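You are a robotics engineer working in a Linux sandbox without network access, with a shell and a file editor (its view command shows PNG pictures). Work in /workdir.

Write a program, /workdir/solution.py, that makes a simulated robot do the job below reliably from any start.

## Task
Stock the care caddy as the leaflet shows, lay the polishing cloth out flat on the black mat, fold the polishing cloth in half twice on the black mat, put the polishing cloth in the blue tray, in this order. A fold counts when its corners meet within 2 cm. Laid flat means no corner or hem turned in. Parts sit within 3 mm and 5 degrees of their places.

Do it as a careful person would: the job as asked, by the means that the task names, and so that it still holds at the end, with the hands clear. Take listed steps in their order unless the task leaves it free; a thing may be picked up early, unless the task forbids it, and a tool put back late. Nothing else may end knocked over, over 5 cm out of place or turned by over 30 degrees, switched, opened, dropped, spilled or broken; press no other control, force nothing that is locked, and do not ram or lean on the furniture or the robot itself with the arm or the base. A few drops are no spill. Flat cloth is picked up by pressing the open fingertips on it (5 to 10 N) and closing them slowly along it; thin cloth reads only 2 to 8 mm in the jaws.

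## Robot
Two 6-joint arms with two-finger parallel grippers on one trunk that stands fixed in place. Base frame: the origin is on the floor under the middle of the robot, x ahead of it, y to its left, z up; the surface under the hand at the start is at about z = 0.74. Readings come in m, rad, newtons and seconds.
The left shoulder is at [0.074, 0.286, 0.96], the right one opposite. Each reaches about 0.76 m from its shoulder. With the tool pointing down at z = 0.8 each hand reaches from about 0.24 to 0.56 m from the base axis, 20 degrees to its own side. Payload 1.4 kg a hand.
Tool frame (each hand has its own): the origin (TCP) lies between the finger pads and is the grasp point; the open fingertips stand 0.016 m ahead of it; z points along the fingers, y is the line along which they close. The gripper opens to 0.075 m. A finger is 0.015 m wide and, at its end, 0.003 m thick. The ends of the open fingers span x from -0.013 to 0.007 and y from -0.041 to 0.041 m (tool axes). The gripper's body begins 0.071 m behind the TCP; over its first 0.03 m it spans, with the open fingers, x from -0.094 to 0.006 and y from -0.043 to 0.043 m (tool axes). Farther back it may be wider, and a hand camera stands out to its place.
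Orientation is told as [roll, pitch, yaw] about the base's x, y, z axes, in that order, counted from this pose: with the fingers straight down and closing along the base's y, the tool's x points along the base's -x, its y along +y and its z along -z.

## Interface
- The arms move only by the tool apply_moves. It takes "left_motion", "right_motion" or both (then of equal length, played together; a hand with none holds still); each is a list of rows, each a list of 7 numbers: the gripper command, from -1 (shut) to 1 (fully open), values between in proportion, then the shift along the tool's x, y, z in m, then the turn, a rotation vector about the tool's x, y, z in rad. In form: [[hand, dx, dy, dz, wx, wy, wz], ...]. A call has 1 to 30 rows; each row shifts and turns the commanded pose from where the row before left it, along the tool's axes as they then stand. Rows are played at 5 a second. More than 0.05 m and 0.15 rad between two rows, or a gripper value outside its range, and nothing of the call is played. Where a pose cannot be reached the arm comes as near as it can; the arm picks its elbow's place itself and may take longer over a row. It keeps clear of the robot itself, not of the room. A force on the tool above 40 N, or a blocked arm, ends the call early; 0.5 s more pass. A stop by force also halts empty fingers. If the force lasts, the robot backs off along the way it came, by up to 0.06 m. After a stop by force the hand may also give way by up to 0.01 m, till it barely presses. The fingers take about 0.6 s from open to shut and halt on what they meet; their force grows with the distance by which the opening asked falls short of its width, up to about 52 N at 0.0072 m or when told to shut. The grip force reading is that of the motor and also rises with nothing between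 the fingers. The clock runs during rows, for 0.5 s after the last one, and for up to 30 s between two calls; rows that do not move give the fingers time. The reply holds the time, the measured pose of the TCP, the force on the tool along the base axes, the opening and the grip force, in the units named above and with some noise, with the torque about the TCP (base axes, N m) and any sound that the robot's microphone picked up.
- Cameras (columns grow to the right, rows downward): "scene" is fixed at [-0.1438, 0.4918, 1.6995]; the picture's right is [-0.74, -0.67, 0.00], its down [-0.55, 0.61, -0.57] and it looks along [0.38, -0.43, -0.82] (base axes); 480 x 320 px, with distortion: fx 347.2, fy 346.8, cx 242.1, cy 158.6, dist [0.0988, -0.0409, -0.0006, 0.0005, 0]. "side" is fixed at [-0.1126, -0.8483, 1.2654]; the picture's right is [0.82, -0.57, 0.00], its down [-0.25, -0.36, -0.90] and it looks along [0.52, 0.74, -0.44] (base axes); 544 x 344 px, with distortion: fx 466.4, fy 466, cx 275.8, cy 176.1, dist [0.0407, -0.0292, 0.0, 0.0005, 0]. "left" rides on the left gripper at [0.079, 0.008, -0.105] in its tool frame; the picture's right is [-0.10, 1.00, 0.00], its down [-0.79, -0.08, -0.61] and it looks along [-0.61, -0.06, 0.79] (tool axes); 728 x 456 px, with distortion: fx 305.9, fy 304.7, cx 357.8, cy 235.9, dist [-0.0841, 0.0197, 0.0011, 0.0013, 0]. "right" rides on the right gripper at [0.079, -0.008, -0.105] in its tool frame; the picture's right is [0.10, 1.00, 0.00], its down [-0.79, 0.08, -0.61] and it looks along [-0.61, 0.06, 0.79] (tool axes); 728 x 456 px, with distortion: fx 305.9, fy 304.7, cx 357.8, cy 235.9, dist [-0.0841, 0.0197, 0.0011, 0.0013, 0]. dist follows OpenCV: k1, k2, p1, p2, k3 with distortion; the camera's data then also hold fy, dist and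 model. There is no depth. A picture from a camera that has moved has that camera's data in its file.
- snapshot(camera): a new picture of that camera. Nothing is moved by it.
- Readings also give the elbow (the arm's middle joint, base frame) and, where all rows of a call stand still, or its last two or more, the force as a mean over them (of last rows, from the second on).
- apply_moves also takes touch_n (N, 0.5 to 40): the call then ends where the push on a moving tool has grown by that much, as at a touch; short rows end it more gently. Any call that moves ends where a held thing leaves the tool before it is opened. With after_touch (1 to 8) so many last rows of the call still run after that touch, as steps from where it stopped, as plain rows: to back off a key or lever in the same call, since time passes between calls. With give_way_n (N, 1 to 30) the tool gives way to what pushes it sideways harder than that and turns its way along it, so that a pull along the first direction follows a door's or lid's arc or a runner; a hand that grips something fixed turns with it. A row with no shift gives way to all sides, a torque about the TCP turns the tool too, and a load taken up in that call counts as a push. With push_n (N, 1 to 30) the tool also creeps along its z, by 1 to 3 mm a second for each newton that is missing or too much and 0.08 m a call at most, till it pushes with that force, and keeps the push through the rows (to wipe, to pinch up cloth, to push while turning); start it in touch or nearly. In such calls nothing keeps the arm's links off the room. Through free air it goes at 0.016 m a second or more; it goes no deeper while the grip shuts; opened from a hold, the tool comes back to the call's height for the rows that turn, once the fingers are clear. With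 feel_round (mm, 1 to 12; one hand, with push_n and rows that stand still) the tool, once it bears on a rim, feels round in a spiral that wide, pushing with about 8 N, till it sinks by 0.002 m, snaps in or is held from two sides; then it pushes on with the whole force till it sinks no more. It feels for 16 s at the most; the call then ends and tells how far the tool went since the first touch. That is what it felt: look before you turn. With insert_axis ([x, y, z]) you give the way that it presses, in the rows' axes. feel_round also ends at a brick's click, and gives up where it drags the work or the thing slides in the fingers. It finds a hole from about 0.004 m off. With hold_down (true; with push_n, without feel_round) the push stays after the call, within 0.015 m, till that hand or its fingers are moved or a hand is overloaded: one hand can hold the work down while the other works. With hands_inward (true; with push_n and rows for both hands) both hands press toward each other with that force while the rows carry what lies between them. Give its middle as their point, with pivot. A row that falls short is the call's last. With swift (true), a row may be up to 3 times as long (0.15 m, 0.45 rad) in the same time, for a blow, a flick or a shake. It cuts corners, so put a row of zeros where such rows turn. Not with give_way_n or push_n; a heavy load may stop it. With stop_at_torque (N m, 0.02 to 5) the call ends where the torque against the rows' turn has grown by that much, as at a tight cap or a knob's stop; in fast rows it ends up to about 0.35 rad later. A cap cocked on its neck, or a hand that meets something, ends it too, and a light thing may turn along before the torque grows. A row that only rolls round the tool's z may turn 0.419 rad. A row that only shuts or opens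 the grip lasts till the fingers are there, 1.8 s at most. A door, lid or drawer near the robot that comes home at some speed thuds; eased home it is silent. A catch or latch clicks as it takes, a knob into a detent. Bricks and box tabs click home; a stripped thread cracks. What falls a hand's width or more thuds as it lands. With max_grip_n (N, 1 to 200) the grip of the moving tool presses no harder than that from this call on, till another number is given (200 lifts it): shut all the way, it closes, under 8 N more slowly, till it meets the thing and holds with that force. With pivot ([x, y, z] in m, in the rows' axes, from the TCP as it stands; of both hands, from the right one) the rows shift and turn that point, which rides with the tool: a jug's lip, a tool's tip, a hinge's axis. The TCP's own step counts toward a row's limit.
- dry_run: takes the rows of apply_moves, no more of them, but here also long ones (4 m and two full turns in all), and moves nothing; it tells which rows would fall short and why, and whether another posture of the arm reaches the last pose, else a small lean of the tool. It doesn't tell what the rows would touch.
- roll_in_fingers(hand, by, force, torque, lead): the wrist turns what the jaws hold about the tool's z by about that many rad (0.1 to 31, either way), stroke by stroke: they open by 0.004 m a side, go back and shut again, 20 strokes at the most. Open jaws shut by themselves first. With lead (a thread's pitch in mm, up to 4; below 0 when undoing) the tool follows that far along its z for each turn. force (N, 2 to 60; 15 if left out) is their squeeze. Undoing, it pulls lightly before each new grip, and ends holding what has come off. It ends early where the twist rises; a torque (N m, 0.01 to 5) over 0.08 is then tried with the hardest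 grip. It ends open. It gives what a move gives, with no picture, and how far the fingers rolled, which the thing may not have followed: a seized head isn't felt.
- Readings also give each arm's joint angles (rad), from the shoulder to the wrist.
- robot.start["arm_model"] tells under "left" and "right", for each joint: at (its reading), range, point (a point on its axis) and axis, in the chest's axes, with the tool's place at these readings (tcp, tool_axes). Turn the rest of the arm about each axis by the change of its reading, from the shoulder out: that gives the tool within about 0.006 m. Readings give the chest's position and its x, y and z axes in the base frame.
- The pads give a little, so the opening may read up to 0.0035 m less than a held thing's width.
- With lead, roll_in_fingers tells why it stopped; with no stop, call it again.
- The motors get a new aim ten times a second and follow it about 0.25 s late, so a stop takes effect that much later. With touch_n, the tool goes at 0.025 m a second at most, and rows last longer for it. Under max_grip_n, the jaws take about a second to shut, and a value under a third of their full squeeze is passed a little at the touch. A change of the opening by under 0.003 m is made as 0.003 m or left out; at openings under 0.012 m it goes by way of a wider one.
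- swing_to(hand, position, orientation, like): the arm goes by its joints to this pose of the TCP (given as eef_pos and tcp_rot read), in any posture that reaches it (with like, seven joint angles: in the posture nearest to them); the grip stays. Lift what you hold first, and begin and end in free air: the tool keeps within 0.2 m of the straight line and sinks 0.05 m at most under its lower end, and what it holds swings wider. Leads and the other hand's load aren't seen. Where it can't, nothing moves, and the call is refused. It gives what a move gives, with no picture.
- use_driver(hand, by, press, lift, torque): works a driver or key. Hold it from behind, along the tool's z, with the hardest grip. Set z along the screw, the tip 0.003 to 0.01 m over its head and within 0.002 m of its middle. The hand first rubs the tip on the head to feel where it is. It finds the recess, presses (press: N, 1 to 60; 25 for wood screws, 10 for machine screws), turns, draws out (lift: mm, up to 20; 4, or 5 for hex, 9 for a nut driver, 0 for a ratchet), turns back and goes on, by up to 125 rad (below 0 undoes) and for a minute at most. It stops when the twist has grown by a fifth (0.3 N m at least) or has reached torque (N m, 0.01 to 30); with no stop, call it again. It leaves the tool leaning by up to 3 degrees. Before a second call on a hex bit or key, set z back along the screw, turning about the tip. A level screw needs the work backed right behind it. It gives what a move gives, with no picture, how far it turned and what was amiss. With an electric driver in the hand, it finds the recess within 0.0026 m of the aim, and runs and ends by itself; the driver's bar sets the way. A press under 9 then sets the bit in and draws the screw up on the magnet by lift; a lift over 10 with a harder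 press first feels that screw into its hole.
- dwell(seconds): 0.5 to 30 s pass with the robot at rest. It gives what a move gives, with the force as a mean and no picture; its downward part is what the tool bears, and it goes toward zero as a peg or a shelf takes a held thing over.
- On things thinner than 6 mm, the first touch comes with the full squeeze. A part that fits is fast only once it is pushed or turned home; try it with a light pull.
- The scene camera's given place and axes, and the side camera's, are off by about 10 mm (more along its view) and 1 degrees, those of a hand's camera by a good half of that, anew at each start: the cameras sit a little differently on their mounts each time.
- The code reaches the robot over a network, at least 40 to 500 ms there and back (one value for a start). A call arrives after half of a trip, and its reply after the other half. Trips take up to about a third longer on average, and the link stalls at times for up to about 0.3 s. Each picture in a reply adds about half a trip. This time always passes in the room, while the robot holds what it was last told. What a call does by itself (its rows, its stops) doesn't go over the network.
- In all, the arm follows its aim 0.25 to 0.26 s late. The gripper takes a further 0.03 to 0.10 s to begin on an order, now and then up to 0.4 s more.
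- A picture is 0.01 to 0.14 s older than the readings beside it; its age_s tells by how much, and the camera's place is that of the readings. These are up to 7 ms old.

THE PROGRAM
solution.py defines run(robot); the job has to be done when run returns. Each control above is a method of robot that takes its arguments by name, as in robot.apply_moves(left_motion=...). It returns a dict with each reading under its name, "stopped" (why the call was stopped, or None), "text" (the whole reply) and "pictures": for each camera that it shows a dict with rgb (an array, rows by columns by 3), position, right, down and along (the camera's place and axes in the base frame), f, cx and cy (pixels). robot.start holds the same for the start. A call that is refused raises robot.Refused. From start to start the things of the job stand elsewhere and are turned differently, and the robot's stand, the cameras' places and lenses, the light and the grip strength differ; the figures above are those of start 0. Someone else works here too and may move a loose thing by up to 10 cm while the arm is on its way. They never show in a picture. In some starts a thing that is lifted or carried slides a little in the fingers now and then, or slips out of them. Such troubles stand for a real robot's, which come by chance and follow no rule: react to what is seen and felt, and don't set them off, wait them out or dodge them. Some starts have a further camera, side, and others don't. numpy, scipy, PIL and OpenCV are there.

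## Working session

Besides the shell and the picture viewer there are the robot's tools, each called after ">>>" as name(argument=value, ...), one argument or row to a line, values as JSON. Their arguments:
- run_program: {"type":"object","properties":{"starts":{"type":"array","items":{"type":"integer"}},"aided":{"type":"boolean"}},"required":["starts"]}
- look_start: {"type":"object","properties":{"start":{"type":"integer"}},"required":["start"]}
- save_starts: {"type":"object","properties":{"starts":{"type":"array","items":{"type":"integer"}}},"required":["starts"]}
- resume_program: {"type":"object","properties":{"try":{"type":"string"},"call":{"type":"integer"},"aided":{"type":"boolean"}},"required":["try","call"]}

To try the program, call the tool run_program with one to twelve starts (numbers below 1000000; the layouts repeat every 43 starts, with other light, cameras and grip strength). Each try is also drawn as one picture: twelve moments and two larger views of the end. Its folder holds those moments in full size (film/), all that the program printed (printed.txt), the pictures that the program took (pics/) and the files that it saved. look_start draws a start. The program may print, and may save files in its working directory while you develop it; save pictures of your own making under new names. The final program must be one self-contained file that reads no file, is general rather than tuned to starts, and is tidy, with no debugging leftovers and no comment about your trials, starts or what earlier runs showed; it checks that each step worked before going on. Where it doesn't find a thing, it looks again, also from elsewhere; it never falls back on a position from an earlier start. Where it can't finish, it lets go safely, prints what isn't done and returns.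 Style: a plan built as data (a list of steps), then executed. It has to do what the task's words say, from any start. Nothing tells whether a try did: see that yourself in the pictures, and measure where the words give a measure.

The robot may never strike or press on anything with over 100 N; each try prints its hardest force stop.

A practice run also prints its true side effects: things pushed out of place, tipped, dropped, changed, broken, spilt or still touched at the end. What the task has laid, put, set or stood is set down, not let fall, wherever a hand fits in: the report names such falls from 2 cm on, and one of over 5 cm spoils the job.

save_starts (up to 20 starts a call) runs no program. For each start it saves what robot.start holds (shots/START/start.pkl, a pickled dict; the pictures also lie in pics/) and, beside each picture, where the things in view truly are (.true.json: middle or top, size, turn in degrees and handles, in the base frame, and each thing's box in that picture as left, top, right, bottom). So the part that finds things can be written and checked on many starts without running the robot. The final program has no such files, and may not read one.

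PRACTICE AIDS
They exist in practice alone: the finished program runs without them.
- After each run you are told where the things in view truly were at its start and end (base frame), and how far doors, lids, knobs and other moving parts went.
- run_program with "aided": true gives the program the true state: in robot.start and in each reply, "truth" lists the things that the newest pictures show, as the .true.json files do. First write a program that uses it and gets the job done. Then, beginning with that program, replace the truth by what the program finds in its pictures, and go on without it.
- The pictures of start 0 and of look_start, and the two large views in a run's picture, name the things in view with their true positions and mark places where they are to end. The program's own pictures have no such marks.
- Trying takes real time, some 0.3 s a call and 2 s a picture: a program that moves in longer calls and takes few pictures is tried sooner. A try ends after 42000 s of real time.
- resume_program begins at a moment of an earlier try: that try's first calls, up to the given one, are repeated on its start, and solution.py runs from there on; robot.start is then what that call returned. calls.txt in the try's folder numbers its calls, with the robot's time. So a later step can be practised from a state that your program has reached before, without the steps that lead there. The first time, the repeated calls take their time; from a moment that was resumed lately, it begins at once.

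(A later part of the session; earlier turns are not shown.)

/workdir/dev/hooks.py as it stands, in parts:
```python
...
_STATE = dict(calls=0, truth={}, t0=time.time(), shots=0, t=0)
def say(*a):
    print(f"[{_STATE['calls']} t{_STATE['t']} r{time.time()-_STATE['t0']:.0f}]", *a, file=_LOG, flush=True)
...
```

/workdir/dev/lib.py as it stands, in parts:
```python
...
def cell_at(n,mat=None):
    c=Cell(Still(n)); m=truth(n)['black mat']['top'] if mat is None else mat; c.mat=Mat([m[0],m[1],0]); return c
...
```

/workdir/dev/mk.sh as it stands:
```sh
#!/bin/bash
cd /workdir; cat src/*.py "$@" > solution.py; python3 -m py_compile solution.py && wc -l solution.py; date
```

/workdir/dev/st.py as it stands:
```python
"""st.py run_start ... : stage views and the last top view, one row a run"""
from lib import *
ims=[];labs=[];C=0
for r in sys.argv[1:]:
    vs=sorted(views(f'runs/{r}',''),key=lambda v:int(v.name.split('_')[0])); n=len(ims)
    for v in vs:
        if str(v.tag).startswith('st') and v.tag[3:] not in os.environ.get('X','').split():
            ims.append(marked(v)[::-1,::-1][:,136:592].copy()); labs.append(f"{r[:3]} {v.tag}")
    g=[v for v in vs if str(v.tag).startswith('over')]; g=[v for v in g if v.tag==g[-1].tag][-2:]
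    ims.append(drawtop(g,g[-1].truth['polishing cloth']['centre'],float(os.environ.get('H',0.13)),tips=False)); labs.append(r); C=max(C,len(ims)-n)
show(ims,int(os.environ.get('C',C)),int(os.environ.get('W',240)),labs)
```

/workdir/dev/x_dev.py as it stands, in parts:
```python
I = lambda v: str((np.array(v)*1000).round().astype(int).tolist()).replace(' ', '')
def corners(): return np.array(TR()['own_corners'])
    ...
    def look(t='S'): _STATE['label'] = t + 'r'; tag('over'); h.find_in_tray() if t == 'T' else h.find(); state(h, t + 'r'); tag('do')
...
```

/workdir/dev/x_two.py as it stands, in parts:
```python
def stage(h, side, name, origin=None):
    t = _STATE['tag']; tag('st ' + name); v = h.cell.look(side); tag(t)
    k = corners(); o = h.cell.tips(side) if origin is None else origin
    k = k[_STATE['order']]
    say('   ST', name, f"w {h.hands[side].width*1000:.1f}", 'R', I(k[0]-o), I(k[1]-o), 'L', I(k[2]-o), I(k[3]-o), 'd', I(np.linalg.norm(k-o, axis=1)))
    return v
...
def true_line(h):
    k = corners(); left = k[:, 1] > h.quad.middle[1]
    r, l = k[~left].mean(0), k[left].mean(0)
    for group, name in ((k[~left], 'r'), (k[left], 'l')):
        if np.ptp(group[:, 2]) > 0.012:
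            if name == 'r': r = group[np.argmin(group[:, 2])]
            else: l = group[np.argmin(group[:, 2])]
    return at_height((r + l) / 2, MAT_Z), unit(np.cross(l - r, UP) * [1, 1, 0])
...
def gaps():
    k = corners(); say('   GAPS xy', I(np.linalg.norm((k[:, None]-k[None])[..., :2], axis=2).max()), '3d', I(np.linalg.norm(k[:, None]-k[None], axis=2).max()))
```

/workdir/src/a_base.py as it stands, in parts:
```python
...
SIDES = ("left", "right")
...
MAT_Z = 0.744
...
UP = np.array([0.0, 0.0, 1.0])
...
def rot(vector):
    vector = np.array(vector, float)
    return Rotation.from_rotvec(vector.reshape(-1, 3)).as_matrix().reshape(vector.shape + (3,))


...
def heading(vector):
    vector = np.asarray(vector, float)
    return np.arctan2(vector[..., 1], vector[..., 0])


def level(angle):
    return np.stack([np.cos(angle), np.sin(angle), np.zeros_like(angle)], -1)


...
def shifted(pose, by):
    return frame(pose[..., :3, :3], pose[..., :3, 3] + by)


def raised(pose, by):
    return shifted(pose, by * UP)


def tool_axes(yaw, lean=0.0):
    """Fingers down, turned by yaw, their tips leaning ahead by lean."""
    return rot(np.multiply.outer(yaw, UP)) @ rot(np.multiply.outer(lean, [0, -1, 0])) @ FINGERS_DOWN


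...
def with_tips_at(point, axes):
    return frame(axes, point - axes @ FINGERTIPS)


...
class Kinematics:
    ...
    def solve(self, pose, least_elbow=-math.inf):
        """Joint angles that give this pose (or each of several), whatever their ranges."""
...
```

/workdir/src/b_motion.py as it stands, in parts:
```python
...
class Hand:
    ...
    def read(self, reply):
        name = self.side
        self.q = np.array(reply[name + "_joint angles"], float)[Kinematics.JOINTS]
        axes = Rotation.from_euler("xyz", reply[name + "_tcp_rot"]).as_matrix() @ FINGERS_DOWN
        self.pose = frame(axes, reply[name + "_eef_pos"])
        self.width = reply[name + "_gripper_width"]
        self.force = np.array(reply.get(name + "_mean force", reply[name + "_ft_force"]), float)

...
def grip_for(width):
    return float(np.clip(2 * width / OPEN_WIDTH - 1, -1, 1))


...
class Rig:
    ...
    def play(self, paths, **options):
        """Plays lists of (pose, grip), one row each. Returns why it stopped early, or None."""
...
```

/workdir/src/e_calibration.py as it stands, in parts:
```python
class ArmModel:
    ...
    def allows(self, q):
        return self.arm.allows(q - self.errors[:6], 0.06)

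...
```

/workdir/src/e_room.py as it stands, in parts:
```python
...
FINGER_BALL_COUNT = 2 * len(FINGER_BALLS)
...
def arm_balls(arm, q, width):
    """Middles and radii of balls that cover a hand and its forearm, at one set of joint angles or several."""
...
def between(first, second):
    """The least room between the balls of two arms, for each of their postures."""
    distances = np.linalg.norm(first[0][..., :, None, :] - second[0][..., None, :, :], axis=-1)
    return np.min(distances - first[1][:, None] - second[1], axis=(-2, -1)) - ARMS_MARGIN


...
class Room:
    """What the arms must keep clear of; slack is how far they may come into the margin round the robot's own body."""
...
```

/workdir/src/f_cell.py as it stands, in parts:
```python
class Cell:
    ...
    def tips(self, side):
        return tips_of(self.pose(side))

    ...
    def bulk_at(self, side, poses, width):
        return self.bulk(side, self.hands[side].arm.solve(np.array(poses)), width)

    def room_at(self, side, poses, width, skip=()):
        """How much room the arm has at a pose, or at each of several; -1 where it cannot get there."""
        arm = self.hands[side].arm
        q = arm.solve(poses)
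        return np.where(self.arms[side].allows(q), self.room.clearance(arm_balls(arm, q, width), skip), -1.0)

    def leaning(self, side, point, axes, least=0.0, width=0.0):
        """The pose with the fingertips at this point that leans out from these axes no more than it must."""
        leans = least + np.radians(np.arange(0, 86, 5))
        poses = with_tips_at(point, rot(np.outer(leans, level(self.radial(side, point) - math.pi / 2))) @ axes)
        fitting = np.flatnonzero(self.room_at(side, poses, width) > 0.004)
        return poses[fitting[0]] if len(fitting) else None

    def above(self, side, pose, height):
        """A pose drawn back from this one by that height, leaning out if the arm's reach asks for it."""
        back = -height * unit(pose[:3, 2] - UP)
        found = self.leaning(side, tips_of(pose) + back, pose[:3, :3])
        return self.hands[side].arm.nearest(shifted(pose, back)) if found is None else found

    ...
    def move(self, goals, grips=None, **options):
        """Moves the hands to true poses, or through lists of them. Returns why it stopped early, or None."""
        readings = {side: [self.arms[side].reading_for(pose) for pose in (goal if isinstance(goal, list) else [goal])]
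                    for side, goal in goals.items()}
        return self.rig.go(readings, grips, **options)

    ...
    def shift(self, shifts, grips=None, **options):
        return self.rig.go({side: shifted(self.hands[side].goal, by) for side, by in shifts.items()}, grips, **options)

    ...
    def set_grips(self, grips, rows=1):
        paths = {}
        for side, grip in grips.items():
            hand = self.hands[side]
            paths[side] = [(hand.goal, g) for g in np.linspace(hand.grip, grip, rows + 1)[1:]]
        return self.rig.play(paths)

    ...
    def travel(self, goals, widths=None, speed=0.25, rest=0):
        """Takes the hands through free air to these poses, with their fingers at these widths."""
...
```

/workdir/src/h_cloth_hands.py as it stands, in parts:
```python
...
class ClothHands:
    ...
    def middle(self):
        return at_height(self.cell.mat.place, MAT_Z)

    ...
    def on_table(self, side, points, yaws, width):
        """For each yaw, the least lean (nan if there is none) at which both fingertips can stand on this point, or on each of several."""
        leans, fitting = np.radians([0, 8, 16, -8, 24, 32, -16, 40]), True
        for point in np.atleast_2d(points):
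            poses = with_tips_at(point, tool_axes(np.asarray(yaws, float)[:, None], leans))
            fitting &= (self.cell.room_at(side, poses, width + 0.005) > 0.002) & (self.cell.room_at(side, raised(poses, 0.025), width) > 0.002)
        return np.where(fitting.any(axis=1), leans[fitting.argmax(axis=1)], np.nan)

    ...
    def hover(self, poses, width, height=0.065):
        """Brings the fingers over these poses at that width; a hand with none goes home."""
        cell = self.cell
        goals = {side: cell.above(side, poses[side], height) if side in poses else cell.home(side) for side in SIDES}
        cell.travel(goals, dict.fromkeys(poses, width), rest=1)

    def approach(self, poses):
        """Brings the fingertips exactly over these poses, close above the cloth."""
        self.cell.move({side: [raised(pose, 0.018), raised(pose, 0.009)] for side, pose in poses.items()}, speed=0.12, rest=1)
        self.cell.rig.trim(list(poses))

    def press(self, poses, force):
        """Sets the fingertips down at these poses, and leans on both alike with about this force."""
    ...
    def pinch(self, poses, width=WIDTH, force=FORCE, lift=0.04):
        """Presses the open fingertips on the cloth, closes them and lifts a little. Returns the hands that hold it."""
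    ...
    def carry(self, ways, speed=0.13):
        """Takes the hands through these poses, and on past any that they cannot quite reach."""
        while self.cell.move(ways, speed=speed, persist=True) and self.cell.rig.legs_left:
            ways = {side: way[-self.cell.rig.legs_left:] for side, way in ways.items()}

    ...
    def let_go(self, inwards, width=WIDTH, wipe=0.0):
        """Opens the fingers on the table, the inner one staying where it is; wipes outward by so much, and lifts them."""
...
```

View /workdir/view/a.png

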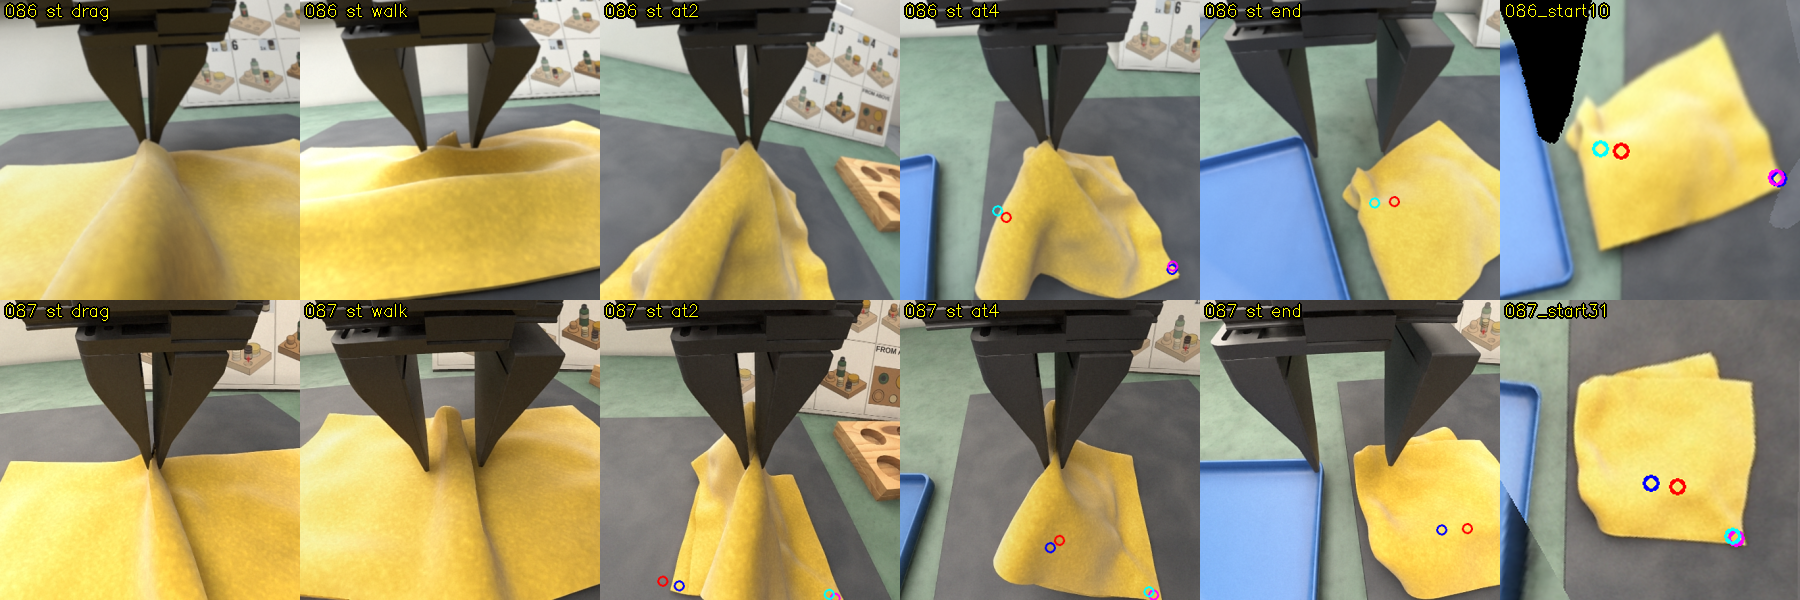

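```bash
cd /workdir; cat > dev/t_two4.py <<'E'
from lib import *
c=cell_at(0); L,R=c.hands['left'],c.hands['right']
for n in list(c.room.things):
    if n not in Room.BODY: del c.room.things[n]
def axes(phi,sl,fl,tw): return rot(phi*UP)@rot(np.outer(sl,[-1,0,0]))@tool_axes(tw,fl)
def cands(side,p,phi,S,F,T,w):
    g=np.radians(np.array(list(itertools.product(S,F,T)),float)); P=with_tips_at(p,axes(phi,*g.T))
    arm=c.hands[side].arm; q=arm.solve(P); ok=(c.room_at(side,P,w)>0.002)&arm.allows(q,0.06)
    m,r=arm_balls(arm,q[ok],w); keep=np.r_[9,10,11,12,13,14,23,24,25,26,27,28,np.arange(FINGER_BALL_COUNT,len(r))]
    return np.degrees(g[ok]),(m[:,keep],r[keep])
def best(x,y,z,phi,D=0.107,need=0.012):
    pb=np.array([x,y,MAT_Z+z+0.008])-D/2*level(phi); pa=pb+D*level(phi)
    ga,A=cands('left',pa+0.01*UP,phi,range(0,71,10),range(-10,61,10),(-30,-15,0,15,30),0.004)
    gb,B=cands('right',pb,phi,(-10,0,10) if z==0 else (-30,-15,0),range(0,51,10),(-15,0,15),0.032 if z==0 else 0.004)
    if not len(ga) or not len(gb): return None
    d=np.array([between((A[0][i][None],A[1]),B) for i in range(len(ga))])
    cost=(np.abs(ga)@[0.4,0.2,1.5])[:,None]+(np.abs(gb)@[1.0,0.4,2])[None]+1e4*(d<need)
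    i,j=np.unravel_index(np.argmin(cost),cost.shape)
    return None if cost[i,j]>1e4 else '%2.0f,%3.0f,%3.0f/%3.0f,%2.0f,%3.0f'%(*ga[i],*gb[j])
if __name__=='__main__':
  ys=(-.18,-.06,.06,.18)
  for phi in (0,20):
    print('phi',phi,' y=',ys,'A side,fwd,twist / B at z=0 | z=.14')
    for x in (0.36,0.40,0.44,0.48):
        print(x,' | '.join('  '.join(f"{best(x,y,z,math.radians(phi)) or '-':^21}" for y in ys) for z in (0,0.14)),flush=True)
E
time ./py dev/t_two4.py; grep -n "def allows" -A6 src/e_calibration.py
```

```text
phi 0  y= (-0.18, -0.06, 0.06, 0.18) A side,fwd,twist / B at z=0 | z=.14
0.36 60,-10,  0/  0,10,  0  60,-10,  0/  0,10,  0  60,-10,  0/  0,10,  0  50,-10,  0/-10,10,  0 | 60,-10,  0/  0,10,  0  60,-10,  0/  0,10,  0  60,-10,  0/  0,10,  0  30,-10,  0/  0,50,  0
0.4 60,  0,  0/  0,20,  0  60,-10,  0/  0,10,  0  60,-10,  0/  0,10,  0  50,-10,  0/  0,30,  0 | 70,-10,  0/  0, 0,  0  60,-10,  0/  0,10,  0  60,-10,  0/  0,10,  0  40,  0,  0/-15,20,  0
0.44 60,  0,  0/  0,20,  0  60,  0,  0/  0,20,  0  60,-10,  0/  0,10,  0  30,-10,  0/  0,50,  0 | 70,  0,  0/  0,10,  0  70,-10,  0/  0, 0,  0  60,  0,  0/  0,20,  0  40,  0,  0/-15,30,  0
0.48 70, 10,  0/  0,10,  0  60,  0,  0/  0,20,  0  60,  0,  0/  0,20,  0  50,  0,  0/  0,50,  0 | 70, 10,  0/  0,10,  0  60,  0,  0/  0,20,  0  60,  0,  0/  0,20,  0  50, 10,  0/-15,30,  0
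phi 20  y= (-0.18, -0.06, 0.06, 0.18) A side,fwd,twist / B at z=0 | z=.14
0.36 60,-10,  0/  0,10,  0  60,-10,  0/  0,10,  0  60,-10,  0/  0,10,  0  60,-10,  0/  0,10,  0 | 60,-10,  0/  0,10,  0  60,-10,  0/  0,10,  0  60,-10,  0/  0,10,  0  60,  0,  0/  0,20,  0
0.4 60,-10,  0/  0,10,  0  60,-10,  0/  0,10,  0  60,-10,  0/  0,10,  0  60,  0,  0/  0,20,  0 | 60,-10,  0/  0,10,  0  60,-10,  0/  0,10,  0  60,-10,  0/  0,10,  0  30,-10,  0/  0,50,  0
0.44 60,-10,  0/  0,10,  0  60,-10,  0/  0,10,  0  60,-10,  0/  0,10,  0  30,-10,  0/  0,50,  0 | 60,-10,  0/  0,10,  0  60,-10,  0/  0,10,  0  60,-10,  0/  0,10,  0  30,-10,  0/  0,50,  0
0.48 60,-10,  0/  0,10,  0  60,-10,  0/  0,10,  0  60,-10,  0/  0,10,  0  30,-10,  0/  0,50,  0 | 60,-10,  0/  0,10,  0  60,-10,  0/  0,10,  0  60,  0,  0/  0,20,  0  40,-10,  0/  0,50,  0
42:    def allows(self, q):
43-        return self.arm.allows(q - self.errors[:6], 0.06)
44-
45-    def settle(self, view):
46-        """Gives a picture of this hand's camera its best known pose."""
47-        view.tool = self.true_pose(view.read, view.q)
48-        view.mount = self.mount()
real	0m22.226s
user	0m21.780s
sys	0m0.430s
```

```bash
cd /workdir; cat >> dev/x_two.py <<'E'
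def tipped(yaw, side, fwd): return rot(yaw*UP) @ rot([-side, 0, 0]) @ tool_axes(0.0, fwd)
def pair(h, pa, pb, yaw, wb=0.004, fb=None, sides=(55, 60, 65, 70)):
    c = h.cell; best = None
    ga = np.radians(list(itertools.product(sides, range(-10, 31, 5)))); gb = np.radians(range(5, 46, 5)) if fb is None else np.array([fb])
    A = np.array([with_tips_at(pa, tipped(yaw, *g)) for g in ga]); B = with_tips_at(pb, tool_axes(np.full(len(gb), yaw), gb))
    oa, ob = c.room_at('left', A, 0.004) > 0.002, c.room_at('right', B, wb) > 0.002
    for i in np.flatnonzero(oa):
        for j in np.flatnonzero(ob):
            cost = ga[i, 0] + 0.3*abs(ga[i, 1]) + 0.5*gb[j]
            if (best is None or cost < best[0]) and between(c.bulk_at('left', [A[i]], 0.004), c.bulk_at('right', [B[j]], wb)).min() > 0.012: best = cost, A[i], B[j], np.degrees([*ga[i], gb[j]]).round()
    say('   pair', I(pa), None if best is None else best[3])
    return best[1:3]
LAY2 = [(0.0, 0.06), (-0.02, 0.12), (-0.04, 0.17), (-0.035, 0.13), (-0.02, 0.112), (0.03, 0.1), (0.08, 0.06), (0.12, 0.028), (0.14, 0.016), (0.148, 0.01)]
def f8(h, s1=20, W1=50, F1=6.0, up1=22, drag=35, W2=36, s2=22, rise=3, lay=LAY2, e=0, stop=False, F2=0):
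    cell, quad = h.cell, h.quad
    k = corners(); _STATE['order'] = np.lexsort((-k[:, 2], k[:, 1] > quad.middle[1]))
    side = 'left'; edge, ahead = true_line(h); left = np.cross(UP, ahead); yaw = heading(ahead)
    D = quad.size[0] - (s1 + s2)/1000 - 0.003
    first = edge + (D + s2/1000) * ahead + e/1000*left
    lean = h.on_table(side, first, [yaw], W1/1000)[0]
    pose = with_tips_at(first, tool_axes(yaw, lean))
    h.hover({side: pose}, W1/1000)
    h.press({side: pose}, F1); floor = cell.tips(side)[2] - MAT_Z; say('   floor', I(floor), 'lean', lean, 'off', I((cell.tips(side) - first) @ left))
    press, h.press = h.press, lambda *a: None
    h.pinch({side: pose}, W1/1000, F1, up1/1000); del h.press
    pa = first + drag/1000*ahead; pb = pa - D*ahead
    cell.move({side: cell.leaning(side, pa + up1/1000*UP, pose[:3, :3])}, speed=0.08, persist=True); stage(h, side, 'drag')
    A, B = pair(h, pa + up1/1000*UP, pb, yaw, W2/1000)
    cell.move({side: A}, speed=0.08, persist=True)
    cell.travel({'right': cell.above('right', B, 0.06)}, {'right': W2/1000}, rest=1); stage(h, 'right', 'over', cell.tips('left'))
    if F2: h.press({'right': B}, F2)
    else: h.approach({'right': B}); cell.move({'right': raised(B, 0.004 + rise/1000)}, speed=0.1, rest=1)
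    say('   B z', I(cell.tips('right') - pb), h.hands['right'].force); stage(h, 'right', 'astride')
    cell.set_grips({'right': -1.0}, 5); say('   w', I(h.hands['left'].width), I(h.hands['right'].width))
    ways = [pair(h, pa + y*left + (z + 0.004)*UP - 0.002*ahead, pb + y*left + z*UP, yaw) for y, z in [(0, 0.03)] + lay]
    def go(a, b): h.carry({s: [w[i] for w in ways[a:b]] for i, s in enumerate(SIDES)})
    go(0, 1); stage(h, 'right', 'tent')
    if stop: return
    go(1, 4); stage(h, 'right', 'hang'); go(4, None); stage(h, 'right', 'laid')
    release(h, left); stage(h, 'right', 'end', corners().mean(0)); gaps()
def release(h, left):
    cell = h.cell; a = h.hands['left']; axes = cell.pose('left')[:3, :3]; up = axes[:, 1] * np.sign(axes[2, 1])
    cell.rig.play({'left': [(shifted(a.goal, w/2*up), grip_for(w)) for w in (0.008, 0.014, 0.02, 0.02)]})
    cell.shift({'left': 0.03*left + 0.008*UP}, speed=0.06)
    cell.shift({'left': 0.03*left + 0.05*UP}, speed=0.15)
    h.let_go({'right': -left}, 0.035, wipe=0.025)
E
cat >> dev/resume.txt <<'E'
088 055_start31 168 look('F');f8(h);look('G')
089 055_start9 158 look('F');f8(h);look('G')
E
dev/mk.sh dev/hooks.py dev/x_dev.py dev/x_two.py
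```

```text
3044 solution.py
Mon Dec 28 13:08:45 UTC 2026
```

>>> resume_program(
  try="055_start31",
  call=168,
  aided=true,
)

```text
start 31: the program ran to its end; ended at 322 s after 28 calls; force stops 0; side effects: none; picture: runs/088_start31/film.png
truly, at the start (base frame, m): floor oil bottle middle [0.402, -0.193, 0.79], turned 108.0 degrees; beeswax jar middle [0.538, -0.387, 0.76], turned -135.0 degrees; felt buffer middle [0.457, -0.274, 0.764], turned -87.0 degrees; light stain pot middle [0.346, -0.372, 0.763], turned 152.0 degrees; dark stain pot middle [0.325, -0.162, 0.763], turned -75.0 degrees; polishing cloth middle [0.611, 0.411, 0.758], its own corners [[0.573, 0.403, 0.741], [0.624, 0.319, 0.741], [0.551, 0.38, 0.741], [0.675, 0.527, 0.744]], 23% lying open; black mat top [0.503, 0.08, 0.744], turned -90.0 degrees; tray top [0.447, 0.4, 0.744], turned -96.0 degrees; yellow lead middle [0.381, -0.56, 0.743]; yellow plug middle [0.48, -0.53, 0.747], turned -90.0 degrees; yellow plug middle [0.48, -0.59, 0.747], turned -90.0 degrees; blue tray middle [0.447, 0.4, 0.75], turned -96.0 degrees; red plug middle [0.48, -0.674, 0.747], turned -90.0 degrees; gypsum cube middle [0.573, -0.598, 0.775], turned -90.0 degrees; care caddy middle [0.573, -0.245, 0.753], turned -90.0 degrees; cement cube middle [0.573, -0.676, 0.775], turned -90.0 degrees
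truly, at the end (base frame, m): floor oil bottle middle [0.402, -0.193, 0.79], turned 108.0 degrees; beeswax jar middle [0.538, -0.387, 0.76], turned -135.0 degrees; felt buffer middle [0.457, -0.274, 0.764], turned -87.0 degrees; light stain pot middle [0.346, -0.372, 0.763], turned 152.0 degrees; dark stain pot middle [0.325, -0.162, 0.763], turned -75.0 degrees; polishing cloth middle [0.479, 0.06, 0.748], its own corners [[0.415, 0.19, 0.746], [0.411, 0.185, 0.746], [0.405, -0.066, 0.754], [0.408, -0.066, 0.75]], 46% lying open; black mat top [0.503, 0.08, 0.744], turned -90.0 degrees; tray top [0.447, 0.4, 0.744], turned -96.0 degrees; blue tray middle [0.447, 0.4, 0.75], turned -96.0 degrees; care caddy middle [0.573, -0.245, 0.753], turned -90.0 degrees; leaflet middle [0.792, -0.157, 0.873], turned -99.0 degrees
```

>>> resume_program(
  try="055_start9",
  call=158,
  aided=true,
)

```text
start 9: the program ran to its end; ended at 322 s after 39 calls; force stops 0; side effects: none; picture: runs/089_start9/film.png
truly, at the start (base frame, m): floor oil bottle middle [0.324, -0.547, 0.79], turned -156.0 degrees; beeswax jar middle [0.315, -0.471, 0.76], turned 107.0 degrees; felt buffer middle [0.333, -0.379, 0.764], turned -130.0 degrees; light stain pot middle [0.252, -0.58, 0.763], turned 94.0 degrees; dark stain pot middle [0.256, -0.387, 0.763], turned 142.0 degrees; polishing cloth middle [0.548, 0.21, 0.762], its own corners [[0.517, 0.223, 0.741], [0.555, 0.114, 0.741], [0.501, 0.158, 0.741], [0.605, 0.262, 0.741]], 19% lying open; black mat top [0.403, -0.12, 0.744], turned -90.0 degrees; tray top [0.329, 0.221, 0.744], turned -88.0 degrees; care caddy middle [0.473, -0.445, 0.753], turned -90.0 degrees; blue tray middle [0.329, 0.221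, 0.75], turned -88.0 degrees
truly, at the end (base frame, m): floor oil bottle middle [0.324, -0.547, 0.79], turned -156.0 degrees; beeswax jar middle [0.315, -0.471, 0.76], turned 107.0 degrees; felt buffer middle [0.333, -0.379, 0.764], turned -130.0 degrees; light stain pot middle [0.252, -0.58, 0.763], turned 94.0 degrees; dark stain pot middle [0.256, -0.387, 0.763], turned 142.0 degrees; polishing cloth middle [0.423, 0.001, 0.756], its own corners [[0.478, -0.064, 0.762], [0.428, -0.089, 0.745], [0.409, -0.087, 0.745], [0.333, -0.002, 0.753]], 22% lying open; black mat top [0.403, -0.12, 0.744], turned -90.0 degrees; tray top [0.329, 0.221, 0.744], turned -88.0 degrees; blue tray middle [0.329, 0.221, 0.75], turned -88.0 degrees; care caddy middle [0.473, -0.445, 0.753], turned -90.0 degrees
```

```bash
cd /workdir; for r in 088 089; do echo == $r; grep -vE "END" runs/${r}_*/log.txt | cut -c1-250; done; W=240 ./py dev/st.py 088_start31 089_start9
```

```text
== 088
[171 t279.3 r5] STATE Fr open 0.5 area 0.0421 sides [144,292,143,289] fill 0.983 dent 1 yaw -3 box [146,294] mat 1 MEET {10:7,32:5}
[179 t291.0 r34]    floor 6 lean 0.13962634015954636 off -3
[183 t296.7 r61]    ST drag w 2.4 R [-136,-110,-12] [-133,-108,-16] L [-124,132,-20] [-129,126,-20] d [176,173,182,182]
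[183 t296.7 r61]    pair [533,51,766] [60.  0. 20.]
[186 t304.2 r101]    ST over w 36.0 R [-135,-112,-15] [-133,-111,-19] L [-120,133,-23] [-125,127,-23] d [175,174,181,180]
[191 t309.8 r133]    B z [0,2,7] [0.9 1.5 5.1]
[192 t309.8 r135]    ST astride w 36.0 R [-30,-117,3] [-28,-116,-1] L [-15,127,-5] [-20,122,-5] d [121,120,128,124]
[193 t317.5 r177]    w 2 6
[193 t317.5 r177]    pair [531,51,778] [55.  0. 25.]
[193 t317.5 r177]    pair [531,51,808] [55.  0. 25.]
[193 t317.5 r177]    pair [530,31,868] [55.  0. 25.]
[193 t317.5 r177]    pair [529,11,918] [60.  0. 15.]
[193 t317.5 r177]    pair [529,16,878] [55.  0. 25.]
[193 t317.5 r177]    pair [530,31,860] [55.  0. 25.]
[193 t317.5 r177]    pair [532,81,848] [55.  0. 25.]
[193 t317.5 r177]    pair [535,131,808] [55.  0. 35.]
[193 t317.5 r177]    pair [537,171,776] [55.  5. 45.]
[193 t317.5 r177]    pair [537,191,764] None
[193 t317.5 r177] ERROR File "solution.py", line 2787, in first_step | File "solution.py", line 3033, in f8 | File "solution.py", line 3010, in pair | TypeError: 'NoneType' object is not subscriptable
[196 t321.6 r190] STATE Gr open 0.46 area 0.0388 sides [144,274,146,259] fill 0.935 dent 5 yaw -2 box [152,273] mat 1 MEET {10:6,32:4}
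== 089
[161 t260.4 r6] STATE Fr open 0.5 area 0.0434 sides [146,293,149,289] fill 0.985 dent 1 yaw -0 box [150,294] mat 1 MEET {21:7,30:16}
[168 t273.9 r47]    floor 7 lean 0.4188790204786391 off -6
[172 t279.6 r86]    ST drag w 2.4 R [-127,-124,-8] [-124,-130,-22] L [-139,118,-14] [-136,120,-22] d [178,181,183,183]
[172 t279.6 r86]    pair [464,-99,766] [ 55. -10.  10.]
[175 t287.3 r127]    ST over w 35.9 R [-124,-104,-7] [-122,-110,-22] L [-127,121,-15] [-126,122,-22] d [162,165,176,177]
[178 t291.7 r150]    B z [1,1,7] [-0.7  0.   3.3]
[179 t291.7 r153]    ST astride w 35.9 R [-21,-101,9] [-19,-106,-6] L [-22,123,1] [-21,124,-6] d [104,108,125,126]
[180 t295.4 r173]    w 2 2
[180 t295.4 r173]    pair [462,-99,778] [ 55. -10.  10.]
[180 t295.4 r173]    pair [462,-99,808] [ 55. -10.  10.]
[180 t295.4 r173]    pair [463,-119,868] [ 55. -10.  10.]
[180 t295.4 r173]    pair [463,-139,918] [55. -5. 15.]
[180 t295.4 r173]    pair [463,-134,878] [55. -5. 15.]
[180 t295.4 r173]    pair [463,-119,860] [ 55. -10.  10.]
[180 t295.4 r173]    pair [462,-69,848] [ 55. -10.  10.]
[180 t295.4 r173]    pair [462,-19,808] [ 55. -10.  10.]
[180 t295.4 r174]    pair [461,21,776] [ 55. -10.  10.]
[180 t295.4 r174]    pair [461,41,764] [ 55. -10.  10.]
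[180 t295.4 r174]    pair [461,49,758] [ 55. -10.  10.]
[182 t296.6 r182]    ST tent w 2.2 R [-29,-75,-15] [-20,-101,-27] L [-21,129,-20] [-20,129,-27] d [82,107,132,133]
[184 t299.6 r197]    ST hang w 2.2 R [-13,3,-89] [107,40,-159] L [33,48,-165] [49,47,-168] d [90,196,175,181]
[186 t303.4 r217]    ST laid w 2.2 R [-23,-80,0] [117,-112,7] L [49,-139,-10] [68,-140,-10] d [83,163,148,156]
[193 t312.6 r257]    ST end w 34.8 R [-79,58,2] [66,-4,11] L [-3,-26,-6] [16,-28,-6] d [98,67,27,33]
[193 t312.6 r257]    GAPS xy 158 3d 158
[197 t321.3 r268] STATE Gr open 0.22 area 0.0174 sides [122,175,166,131] fill 0.713 dent 32 yaw -1 box [153,160] mat 0 MEET {10:58,20:74,21:19,32:114}
```

View /workdir/view/a.png

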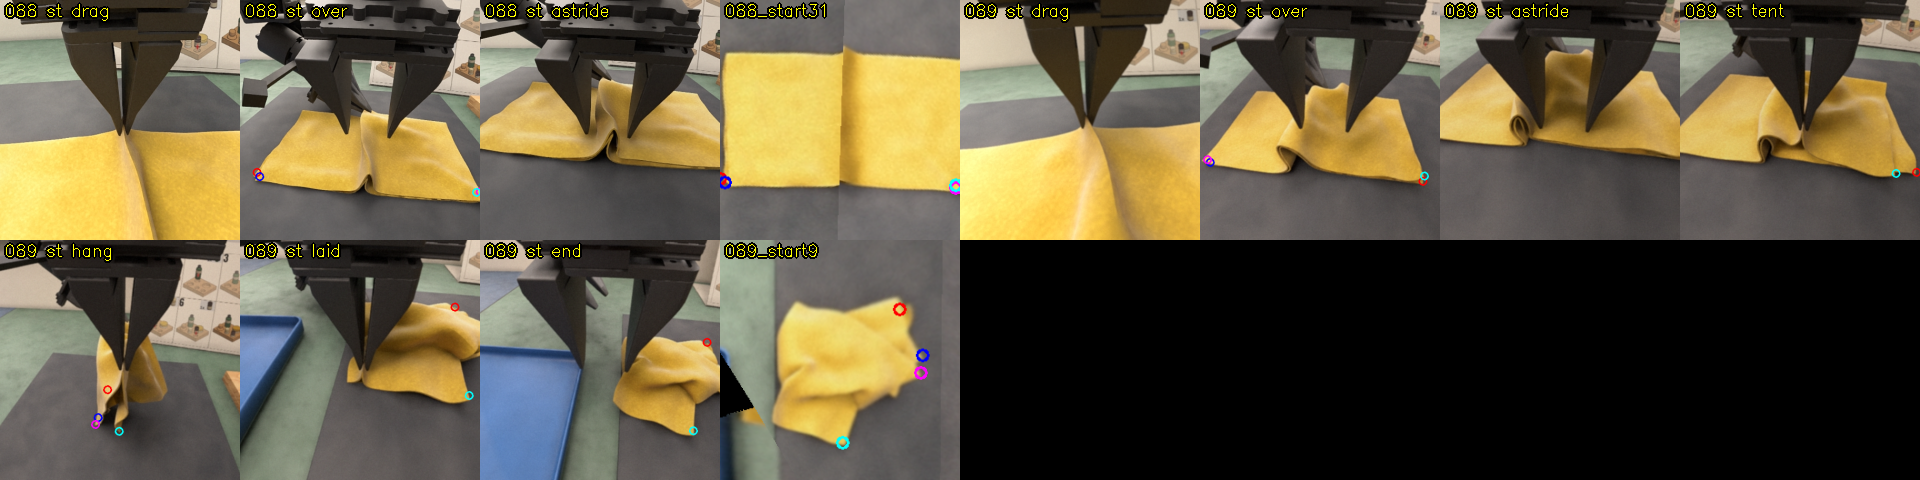

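```bash
cd /workdir; python3 - <<'E'
s=open('dev/x_two.py').read()
i=s.index('def pair(')
s=s[:i]+'''def pair(h, pa, pb, yaw, wb=0.004, sb=(0, -10, -20, -30), sides=range(35, 71, 5)):
    c = h.cell
    ga = np.radians(list(itertools.product(sides, range(-10, 31, 5)))); gb = np.radians(list(itertools.product(sb, range(5, 46, 5))))
    A = np.array([with_tips_at(pa, tipped(yaw, *g)) for g in ga]); B = np.array([with_tips_at(pb, tipped(yaw, *g)) for g in gb])
    oa, ob = c.room_at('left', A, 0.02) > 0.002, c.room_at('right', B, wb) > 0.002
    bulk = functools.lru_cache(None)(lambda s, i: c.bulk_at(s, [(A if s == 'left' else B)[i]], 0.004 if s == 'left' else wb))
    for _, i, j in sorted((ga[i, 0] + 0.3*abs(ga[i, 1]) + 0.4*gb[j, 1] - 1.2*gb[j, 0], i, j) for i in np.flatnonzero(oa) for j in np.flatnonzero(ob)):
        if between(bulk('left', i), bulk('right', j)).min() > 0.012:
            _STATE.setdefault('pairs', []).append(np.degrees([*ga[i], *gb[j]]).round().astype(int).tolist()); return A[i], B[j]
    say('no pair', I(pa), oa.sum(), ob.sum())
import functools
LAY2 = [(0.19, 0.17), (0.185, 0.13), (0.17, 0.112), (0.12, 0.1), (0.07, 0.06), (0.03, 0.028), (0.008, 0.016), (0, 0.01)]
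def f8(h, s1=20, W1=50, F1=6.0, up1=22, up2=20, over=12, drag=30, W2=50, s2=22, rise=3, lay=LAY2, e=0, stop=False, F2=0):
    cell, quad = h.cell, h.quad
    k = corners(); _STATE['order'] = np.lexsort((-k[:, 2], k[:, 1] > quad.middle[1]))
    side = 'left'; edge, ahead = true_line(h); left = np.cross(UP, ahead); yaw = heading(ahead)
    D = quad.size[0] - (s1 + s2)/1000 - 0.003
    first = edge + (D + s2/1000) * ahead + e/1000*left
    lean = h.on_table(side, first, [yaw], W1/1000)[0]
    pose = with_tips_at(first, tool_axes(yaw, lean))
    h.hover({side: pose}, W1/1000)
    h.press({side: pose}, F1); floor = cell.tips(side)[2] - MAT_Z; say('   floor', I(floor), 'lean', lean, 'off', I((cell.tips(side) - first) @ left))
    press, h.press = h.press, lambda *a: None
    h.pinch({side: pose}, W1/1000, F1, up1/1000); del h.press
    pa = first + drag/1000*ahead; pb = pa - D*ahead
    cell.move({side: cell.leaning(side, pa + up1/1000*UP, pose[:3, :3])}, speed=0.08, persist=True); stage(h, side, 'drag')
    A, B = pair(h, pa + up2/1000*UP - over/1000*left, pb, yaw, W2/1000, (0,))
    cell.move({side: A}, speed=0.08, persist=True)
    cell.travel({'right': cell.above('right', B, 0.06)}, {'right': W2/1000}, rest=1); stage(h, 'right', 'over', cell.tips('left'))
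    if F2: h.press({'right': B}, F2)
    else: h.approach({'right': B}); cell.move({'right': raised(B, 0.004 + rise/1000)}, speed=0.1, rest=1)
    say('   B z', I(cell.tips('right') - pb), h.hands['right'].force); stage(h, 'right', 'astride')
    cell.set_grips({'right': -1.0}, 6); say('   w', I(h.hands['left'].width), I(h.hands['right'].width))
    end = np.clip(0.0, h.middle[1] + 0.04, h.middle[1] + 0.12) - pb[1]
    path = [(0, 0.035), (0, 0.07), ((end - lay[0][0])/2, 0.13)] + [(end - b, z) for b, z in lay]
    ways = [pair(h, pa + y*left + (z + 0.004)*UP - 0.002*ahead - 0.004*left, pb + y*left + z*UP, yaw) for y, z in path]; say(str(_STATE.pop('pairs')).replace(' ', ''))
    def go(a, b): h.carry({s: [w[i] for w in ways[a:b]] for i, s in enumerate(SIDES)})
    go(0, 1); stage(h, 'right', 'tent')
    if stop: return
    go(1, 4); stage(h, 'right', 'hang'); go(4, None); stage(h, 'right', 'laid')
    release(h, left); stage(h, 'right', 'end', corners().mean(0)); gaps()
'''+s[s.index('def release('):]
open('dev/x_two.py','w').write(s)
E
cat >> dev/resume.txt <<'E'
090 055_start31 168 look('F');f8(h);look('G')
091 055_start9 158 look('F');f8(h);look('G')
E
dev/mk.sh dev/hooks.py dev/x_dev.py dev/x_two.py
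```

```text
3046 solution.py
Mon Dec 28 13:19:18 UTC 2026
```

>>> resume_program(
  try="055_start31",
  call=168,
  aided=true,
)

```text
start 31: the program ran to its end; ended at 334 s after 41 calls; force stops 0; side effects: none; picture: runs/090_start31/film.png
truly, at the start (base frame, m): floor oil bottle middle [0.402, -0.193, 0.79], turned 108.0 degrees; beeswax jar middle [0.538, -0.387, 0.76], turned -135.0 degrees; felt buffer middle [0.457, -0.274, 0.764], turned -87.0 degrees; light stain pot middle [0.346, -0.372, 0.763], turned 152.0 degrees; dark stain pot middle [0.325, -0.162, 0.763], turned -75.0 degrees; polishing cloth middle [0.611, 0.411, 0.758], its own corners [[0.573, 0.403, 0.741], [0.624, 0.319, 0.741], [0.551, 0.38, 0.741], [0.675, 0.527, 0.744]], 23% lying open; black mat top [0.503, 0.08, 0.744], turned -90.0 degrees; tray top [0.447, 0.4, 0.744], turned -96.0 degrees; yellow lead middle [0.381, -0.56, 0.743]; yellow plug middle [0.48, -0.53, 0.747], turned -90.0 degrees; yellow plug middle [0.48, -0.59, 0.747], turned -90.0 degrees; blue tray middle [0.447, 0.4, 0.75], turned -96.0 degrees; red plug middle [0.48, -0.674, 0.747], turned -90.0 degrees; gypsum cube middle [0.573, -0.598, 0.775], turned -90.0 degrees; care caddy middle [0.573, -0.245, 0.753], turned -90.0 degrees; cement cube middle [0.573, -0.676, 0.775], turned -90.0 degrees
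truly, at the end (base frame, m): floor oil bottle middle [0.402, -0.193, 0.79], turned 108.0 degrees; beeswax jar middle [0.538, -0.387, 0.76], turned -135.0 degrees; felt buffer middle [0.457, -0.274, 0.764], turned -87.0 degrees; light stain pot middle [0.346, -0.372, 0.763], turned 152.0 degrees; dark stain pot middle [0.325, -0.162, 0.763], turned -75.0 degrees; polishing cloth middle [0.473, 0.073, 0.749], its own corners [[0.407, 0.011, 0.746], [0.4, 0.035, 0.745], [0.385, 0.021, 0.757], [0.387, 0.02, 0.753]], 27% lying open; black mat top [0.503, 0.08, 0.744], turned -90.0 degrees; tray top [0.447, 0.4, 0.744], turned -96.0 degrees; blue tray middle [0.447, 0.4, 0.75], turned -96.0 degrees; care caddy middle [0.573, -0.245, 0.753], turned -90.0 degrees; leaflet middle [0.792, -0.157, 0.873], turned -99.0 degrees
```

>>> resume_program(
  try="055_start9",
  call=158,
  aided=true,
)

```text
start 9: the program ran to its end; ended at 328 s after 39 calls; force stops 0; side effects: none; picture: runs/091_start9/film.png
truly, at the start (base frame, m): floor oil bottle middle [0.324, -0.547, 0.79], turned -156.0 degrees; beeswax jar middle [0.315, -0.471, 0.76], turned 107.0 degrees; felt buffer middle [0.333, -0.379, 0.764], turned -130.0 degrees; light stain pot middle [0.252, -0.58, 0.763], turned 94.0 degrees; dark stain pot middle [0.256, -0.387, 0.763], turned 142.0 degrees; polishing cloth middle [0.548, 0.21, 0.762], its own corners [[0.517, 0.223, 0.741], [0.555, 0.114, 0.741], [0.501, 0.158, 0.741], [0.605, 0.262, 0.741]], 19% lying open; black mat top [0.403, -0.12, 0.744], turned -90.0 degrees; tray top [0.329, 0.221, 0.744], turned -88.0 degrees; care caddy middle [0.473, -0.445, 0.753], turned -90.0 degrees; blue tray middle [0.329, 0.221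, 0.75], turned -88.0 degrees
truly, at the end (base frame, m): floor oil bottle middle [0.324, -0.547, 0.79], turned -156.0 degrees; beeswax jar middle [0.315, -0.471, 0.76], turned 107.0 degrees; felt buffer middle [0.333, -0.379, 0.764], turned -130.0 degrees; light stain pot middle [0.252, -0.58, 0.763], turned 94.0 degrees; dark stain pot middle [0.256, -0.387, 0.763], turned 142.0 degrees; polishing cloth middle [0.403, -0.051, 0.75], its own corners [[0.338, -0.125, 0.745], [0.336, -0.124, 0.745], [0.325, -0.101, 0.745], [0.342, -0.107, 0.762]], 26% lying open; black mat top [0.403, -0.12, 0.744], turned -90.0 degrees; tray top [0.329, 0.221, 0.744], turned -88.0 degrees; blue tray middle [0.329, 0.221, 0.75], turned -88.0 degrees; care caddy middle [0.473, -0.445, 0.753], turned -90.0 degrees
```

```bash
cd /workdir; for r in 090 091; do echo == $r; grep -vE "END" runs/${r}_*/log.txt | cut -c1-250; done; W=240 ./py dev/st.py 090_start31 091_start9
```

```text
== 090
[171 t279.3 r6] STATE Fr open 0.5 area 0.0421 sides [144,292,144,289] fill 0.983 dent 1 yaw -3 box [146,294] mat 1 MEET {10:7,32:5}
[179 t290.9 r42]    floor 5 lean 0.13962634015954636 off -4
[183 t296.1 r76]    ST drag w 2.6 R [-125,-121,-13] [-123,-119,-17] L [-91,142,-21] [-97,138,-21] d [175,172,170,170]
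[186 t303.9 r159]    ST over w 49.9 R [-126,-114,-11] [-123,-113,-14] L [-69,153,-19] [-74,150,-19] d [170,167,169,168]
[191 t309.7 r212]    B z [0,2,7] [-0.1 -0.8  2.9]
[192 t309.7 r214]    ST astride w 49.9 R [-23,-132,3] [-20,-131,-1] L [34,134,-5] [28,130,-5] d [134,133,138,133]
[193 t312.7 r233]    w 2 3
[193 t312.7 r234] [[70,0,0,20],[60,0,0,15],[60,0,0,15],[60,0,0,15],[65,0,0,15],[60,0,0,15],[60,0,0,15],[60,0,0,15],[60,0,0,15],[60,0,0,15],[60,0,0,20],[50,0,-10,15]]
[195 t314.9 r249]    ST tent w 3.4 R [-39,-96,-26] [-36,-96,-28] L [9,120,-33] [2,113,-33] d [107,106,125,118]
[197 t317.7 r268]    ST hang w 3.4 R [-22,-19,-113] [-15,-17,-115] L [2,4,-132] [-5,14,-118] d [117,117,132,119]
[199 t321.4 r296]    ST laid w 3.4 R [-43,-102,0] [-41,-100,-4] L [-21,-109,-11] [-28,-85,-11] d [110,108,111,90]
[206 t329.7 r347]    ST end w 34.8 R [-10,-1,7] [-8,-2,3] L [12,-11,-4] [5,13,-5] d [12,8,17,15]
[206 t329.7 r347]    GAPS xy 25 3d 27
[209 t333.6 r353] STATE Gr open 0.27 area 0.0213 sides [156,136,150,147] fill 0.945 dent 4 yaw -14 box [155,145] mat 1 MEET {10:25,20:26,21:23,30:23,31:21,32:4}
== 091
[161 t260.5 r6] STATE Fr open 0.5 area 0.0434 sides [146,293,149,289] fill 0.985 dent 1 yaw -0 box [150,294] mat 1 MEET {21:7,30:16}
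[169 t274.9 r51]    floor 7 lean 0.4188790204786391 off -5
[173 t280.8 r90]    ST drag w 1.9 R [-111,-138,-5] [-109,-143,-19] L [-130,126,-11] [-128,129,-19] d [177,181,181,183]
[176 t288.6 r131]    ST over w 50.0 R [-114,-119,-1] [-110,-131,-16] L [-114,141,-8] [-113,143,-16] d [165,172,181,183]
[178 t292.0 r147]    B z [0,0,7] [-0.4 -0.1  1.4]
[179 t292.0 r149]    ST astride w 50.0 R [-10,-128,9] [-7,-141,-6] L [-14,130,2] [-12,134,-6] d [129,142,130,134]
[180 t300.2 r201]    w 2 4
[180 t300.2 r202] [[60,-10,0,10],[55,-10,0,10],[55,-10,0,10],[55,-5,0,20],[60,0,0,15],[60,-5,0,10],[55,-5,0,20],[55,-10,0,10],[55,-10,0,10],[55,-10,0,10],[55,-10,0,10],[55,-10,0,10]]
[182 t302.3 r219]    ST tent w 3.5 R [-18,-105,-20] [-15,-125,-33] L [-32,103,-24] [-25,120,-33] d [108,130,111,127]
[184 t305.4 r235]    ST hang w 3.5 R [1,-23,-113] [-8,-15,-135] L [-35,-2,-113] [-18,-18,-135] d [115,136,118,137]
[186 t309.3 r256]    ST laid w 3.5 R [-12,-113,3] [-18,-130,-14] L [-33,-104,-14] [-20,-128,-14] d [114,132,110,130]
[193 t318.8 r296]    ST end w 34.8 R [7,7,13] [3,-11,-4] L [-10,13,-4] [1,-10,-4] d [16,12,17,11]
[193 t318.8 r296]    GAPS xy 27 3d 27
[197 t327.1 r308] STATE Gr open 0.26 area 0.0213 sides [160,139,133,157] fill 0.876 dent 6 yaw -0 box [157,155] mat 1 MEET {10:2,20:27,21:25,30:25,31:24,32:24}
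```

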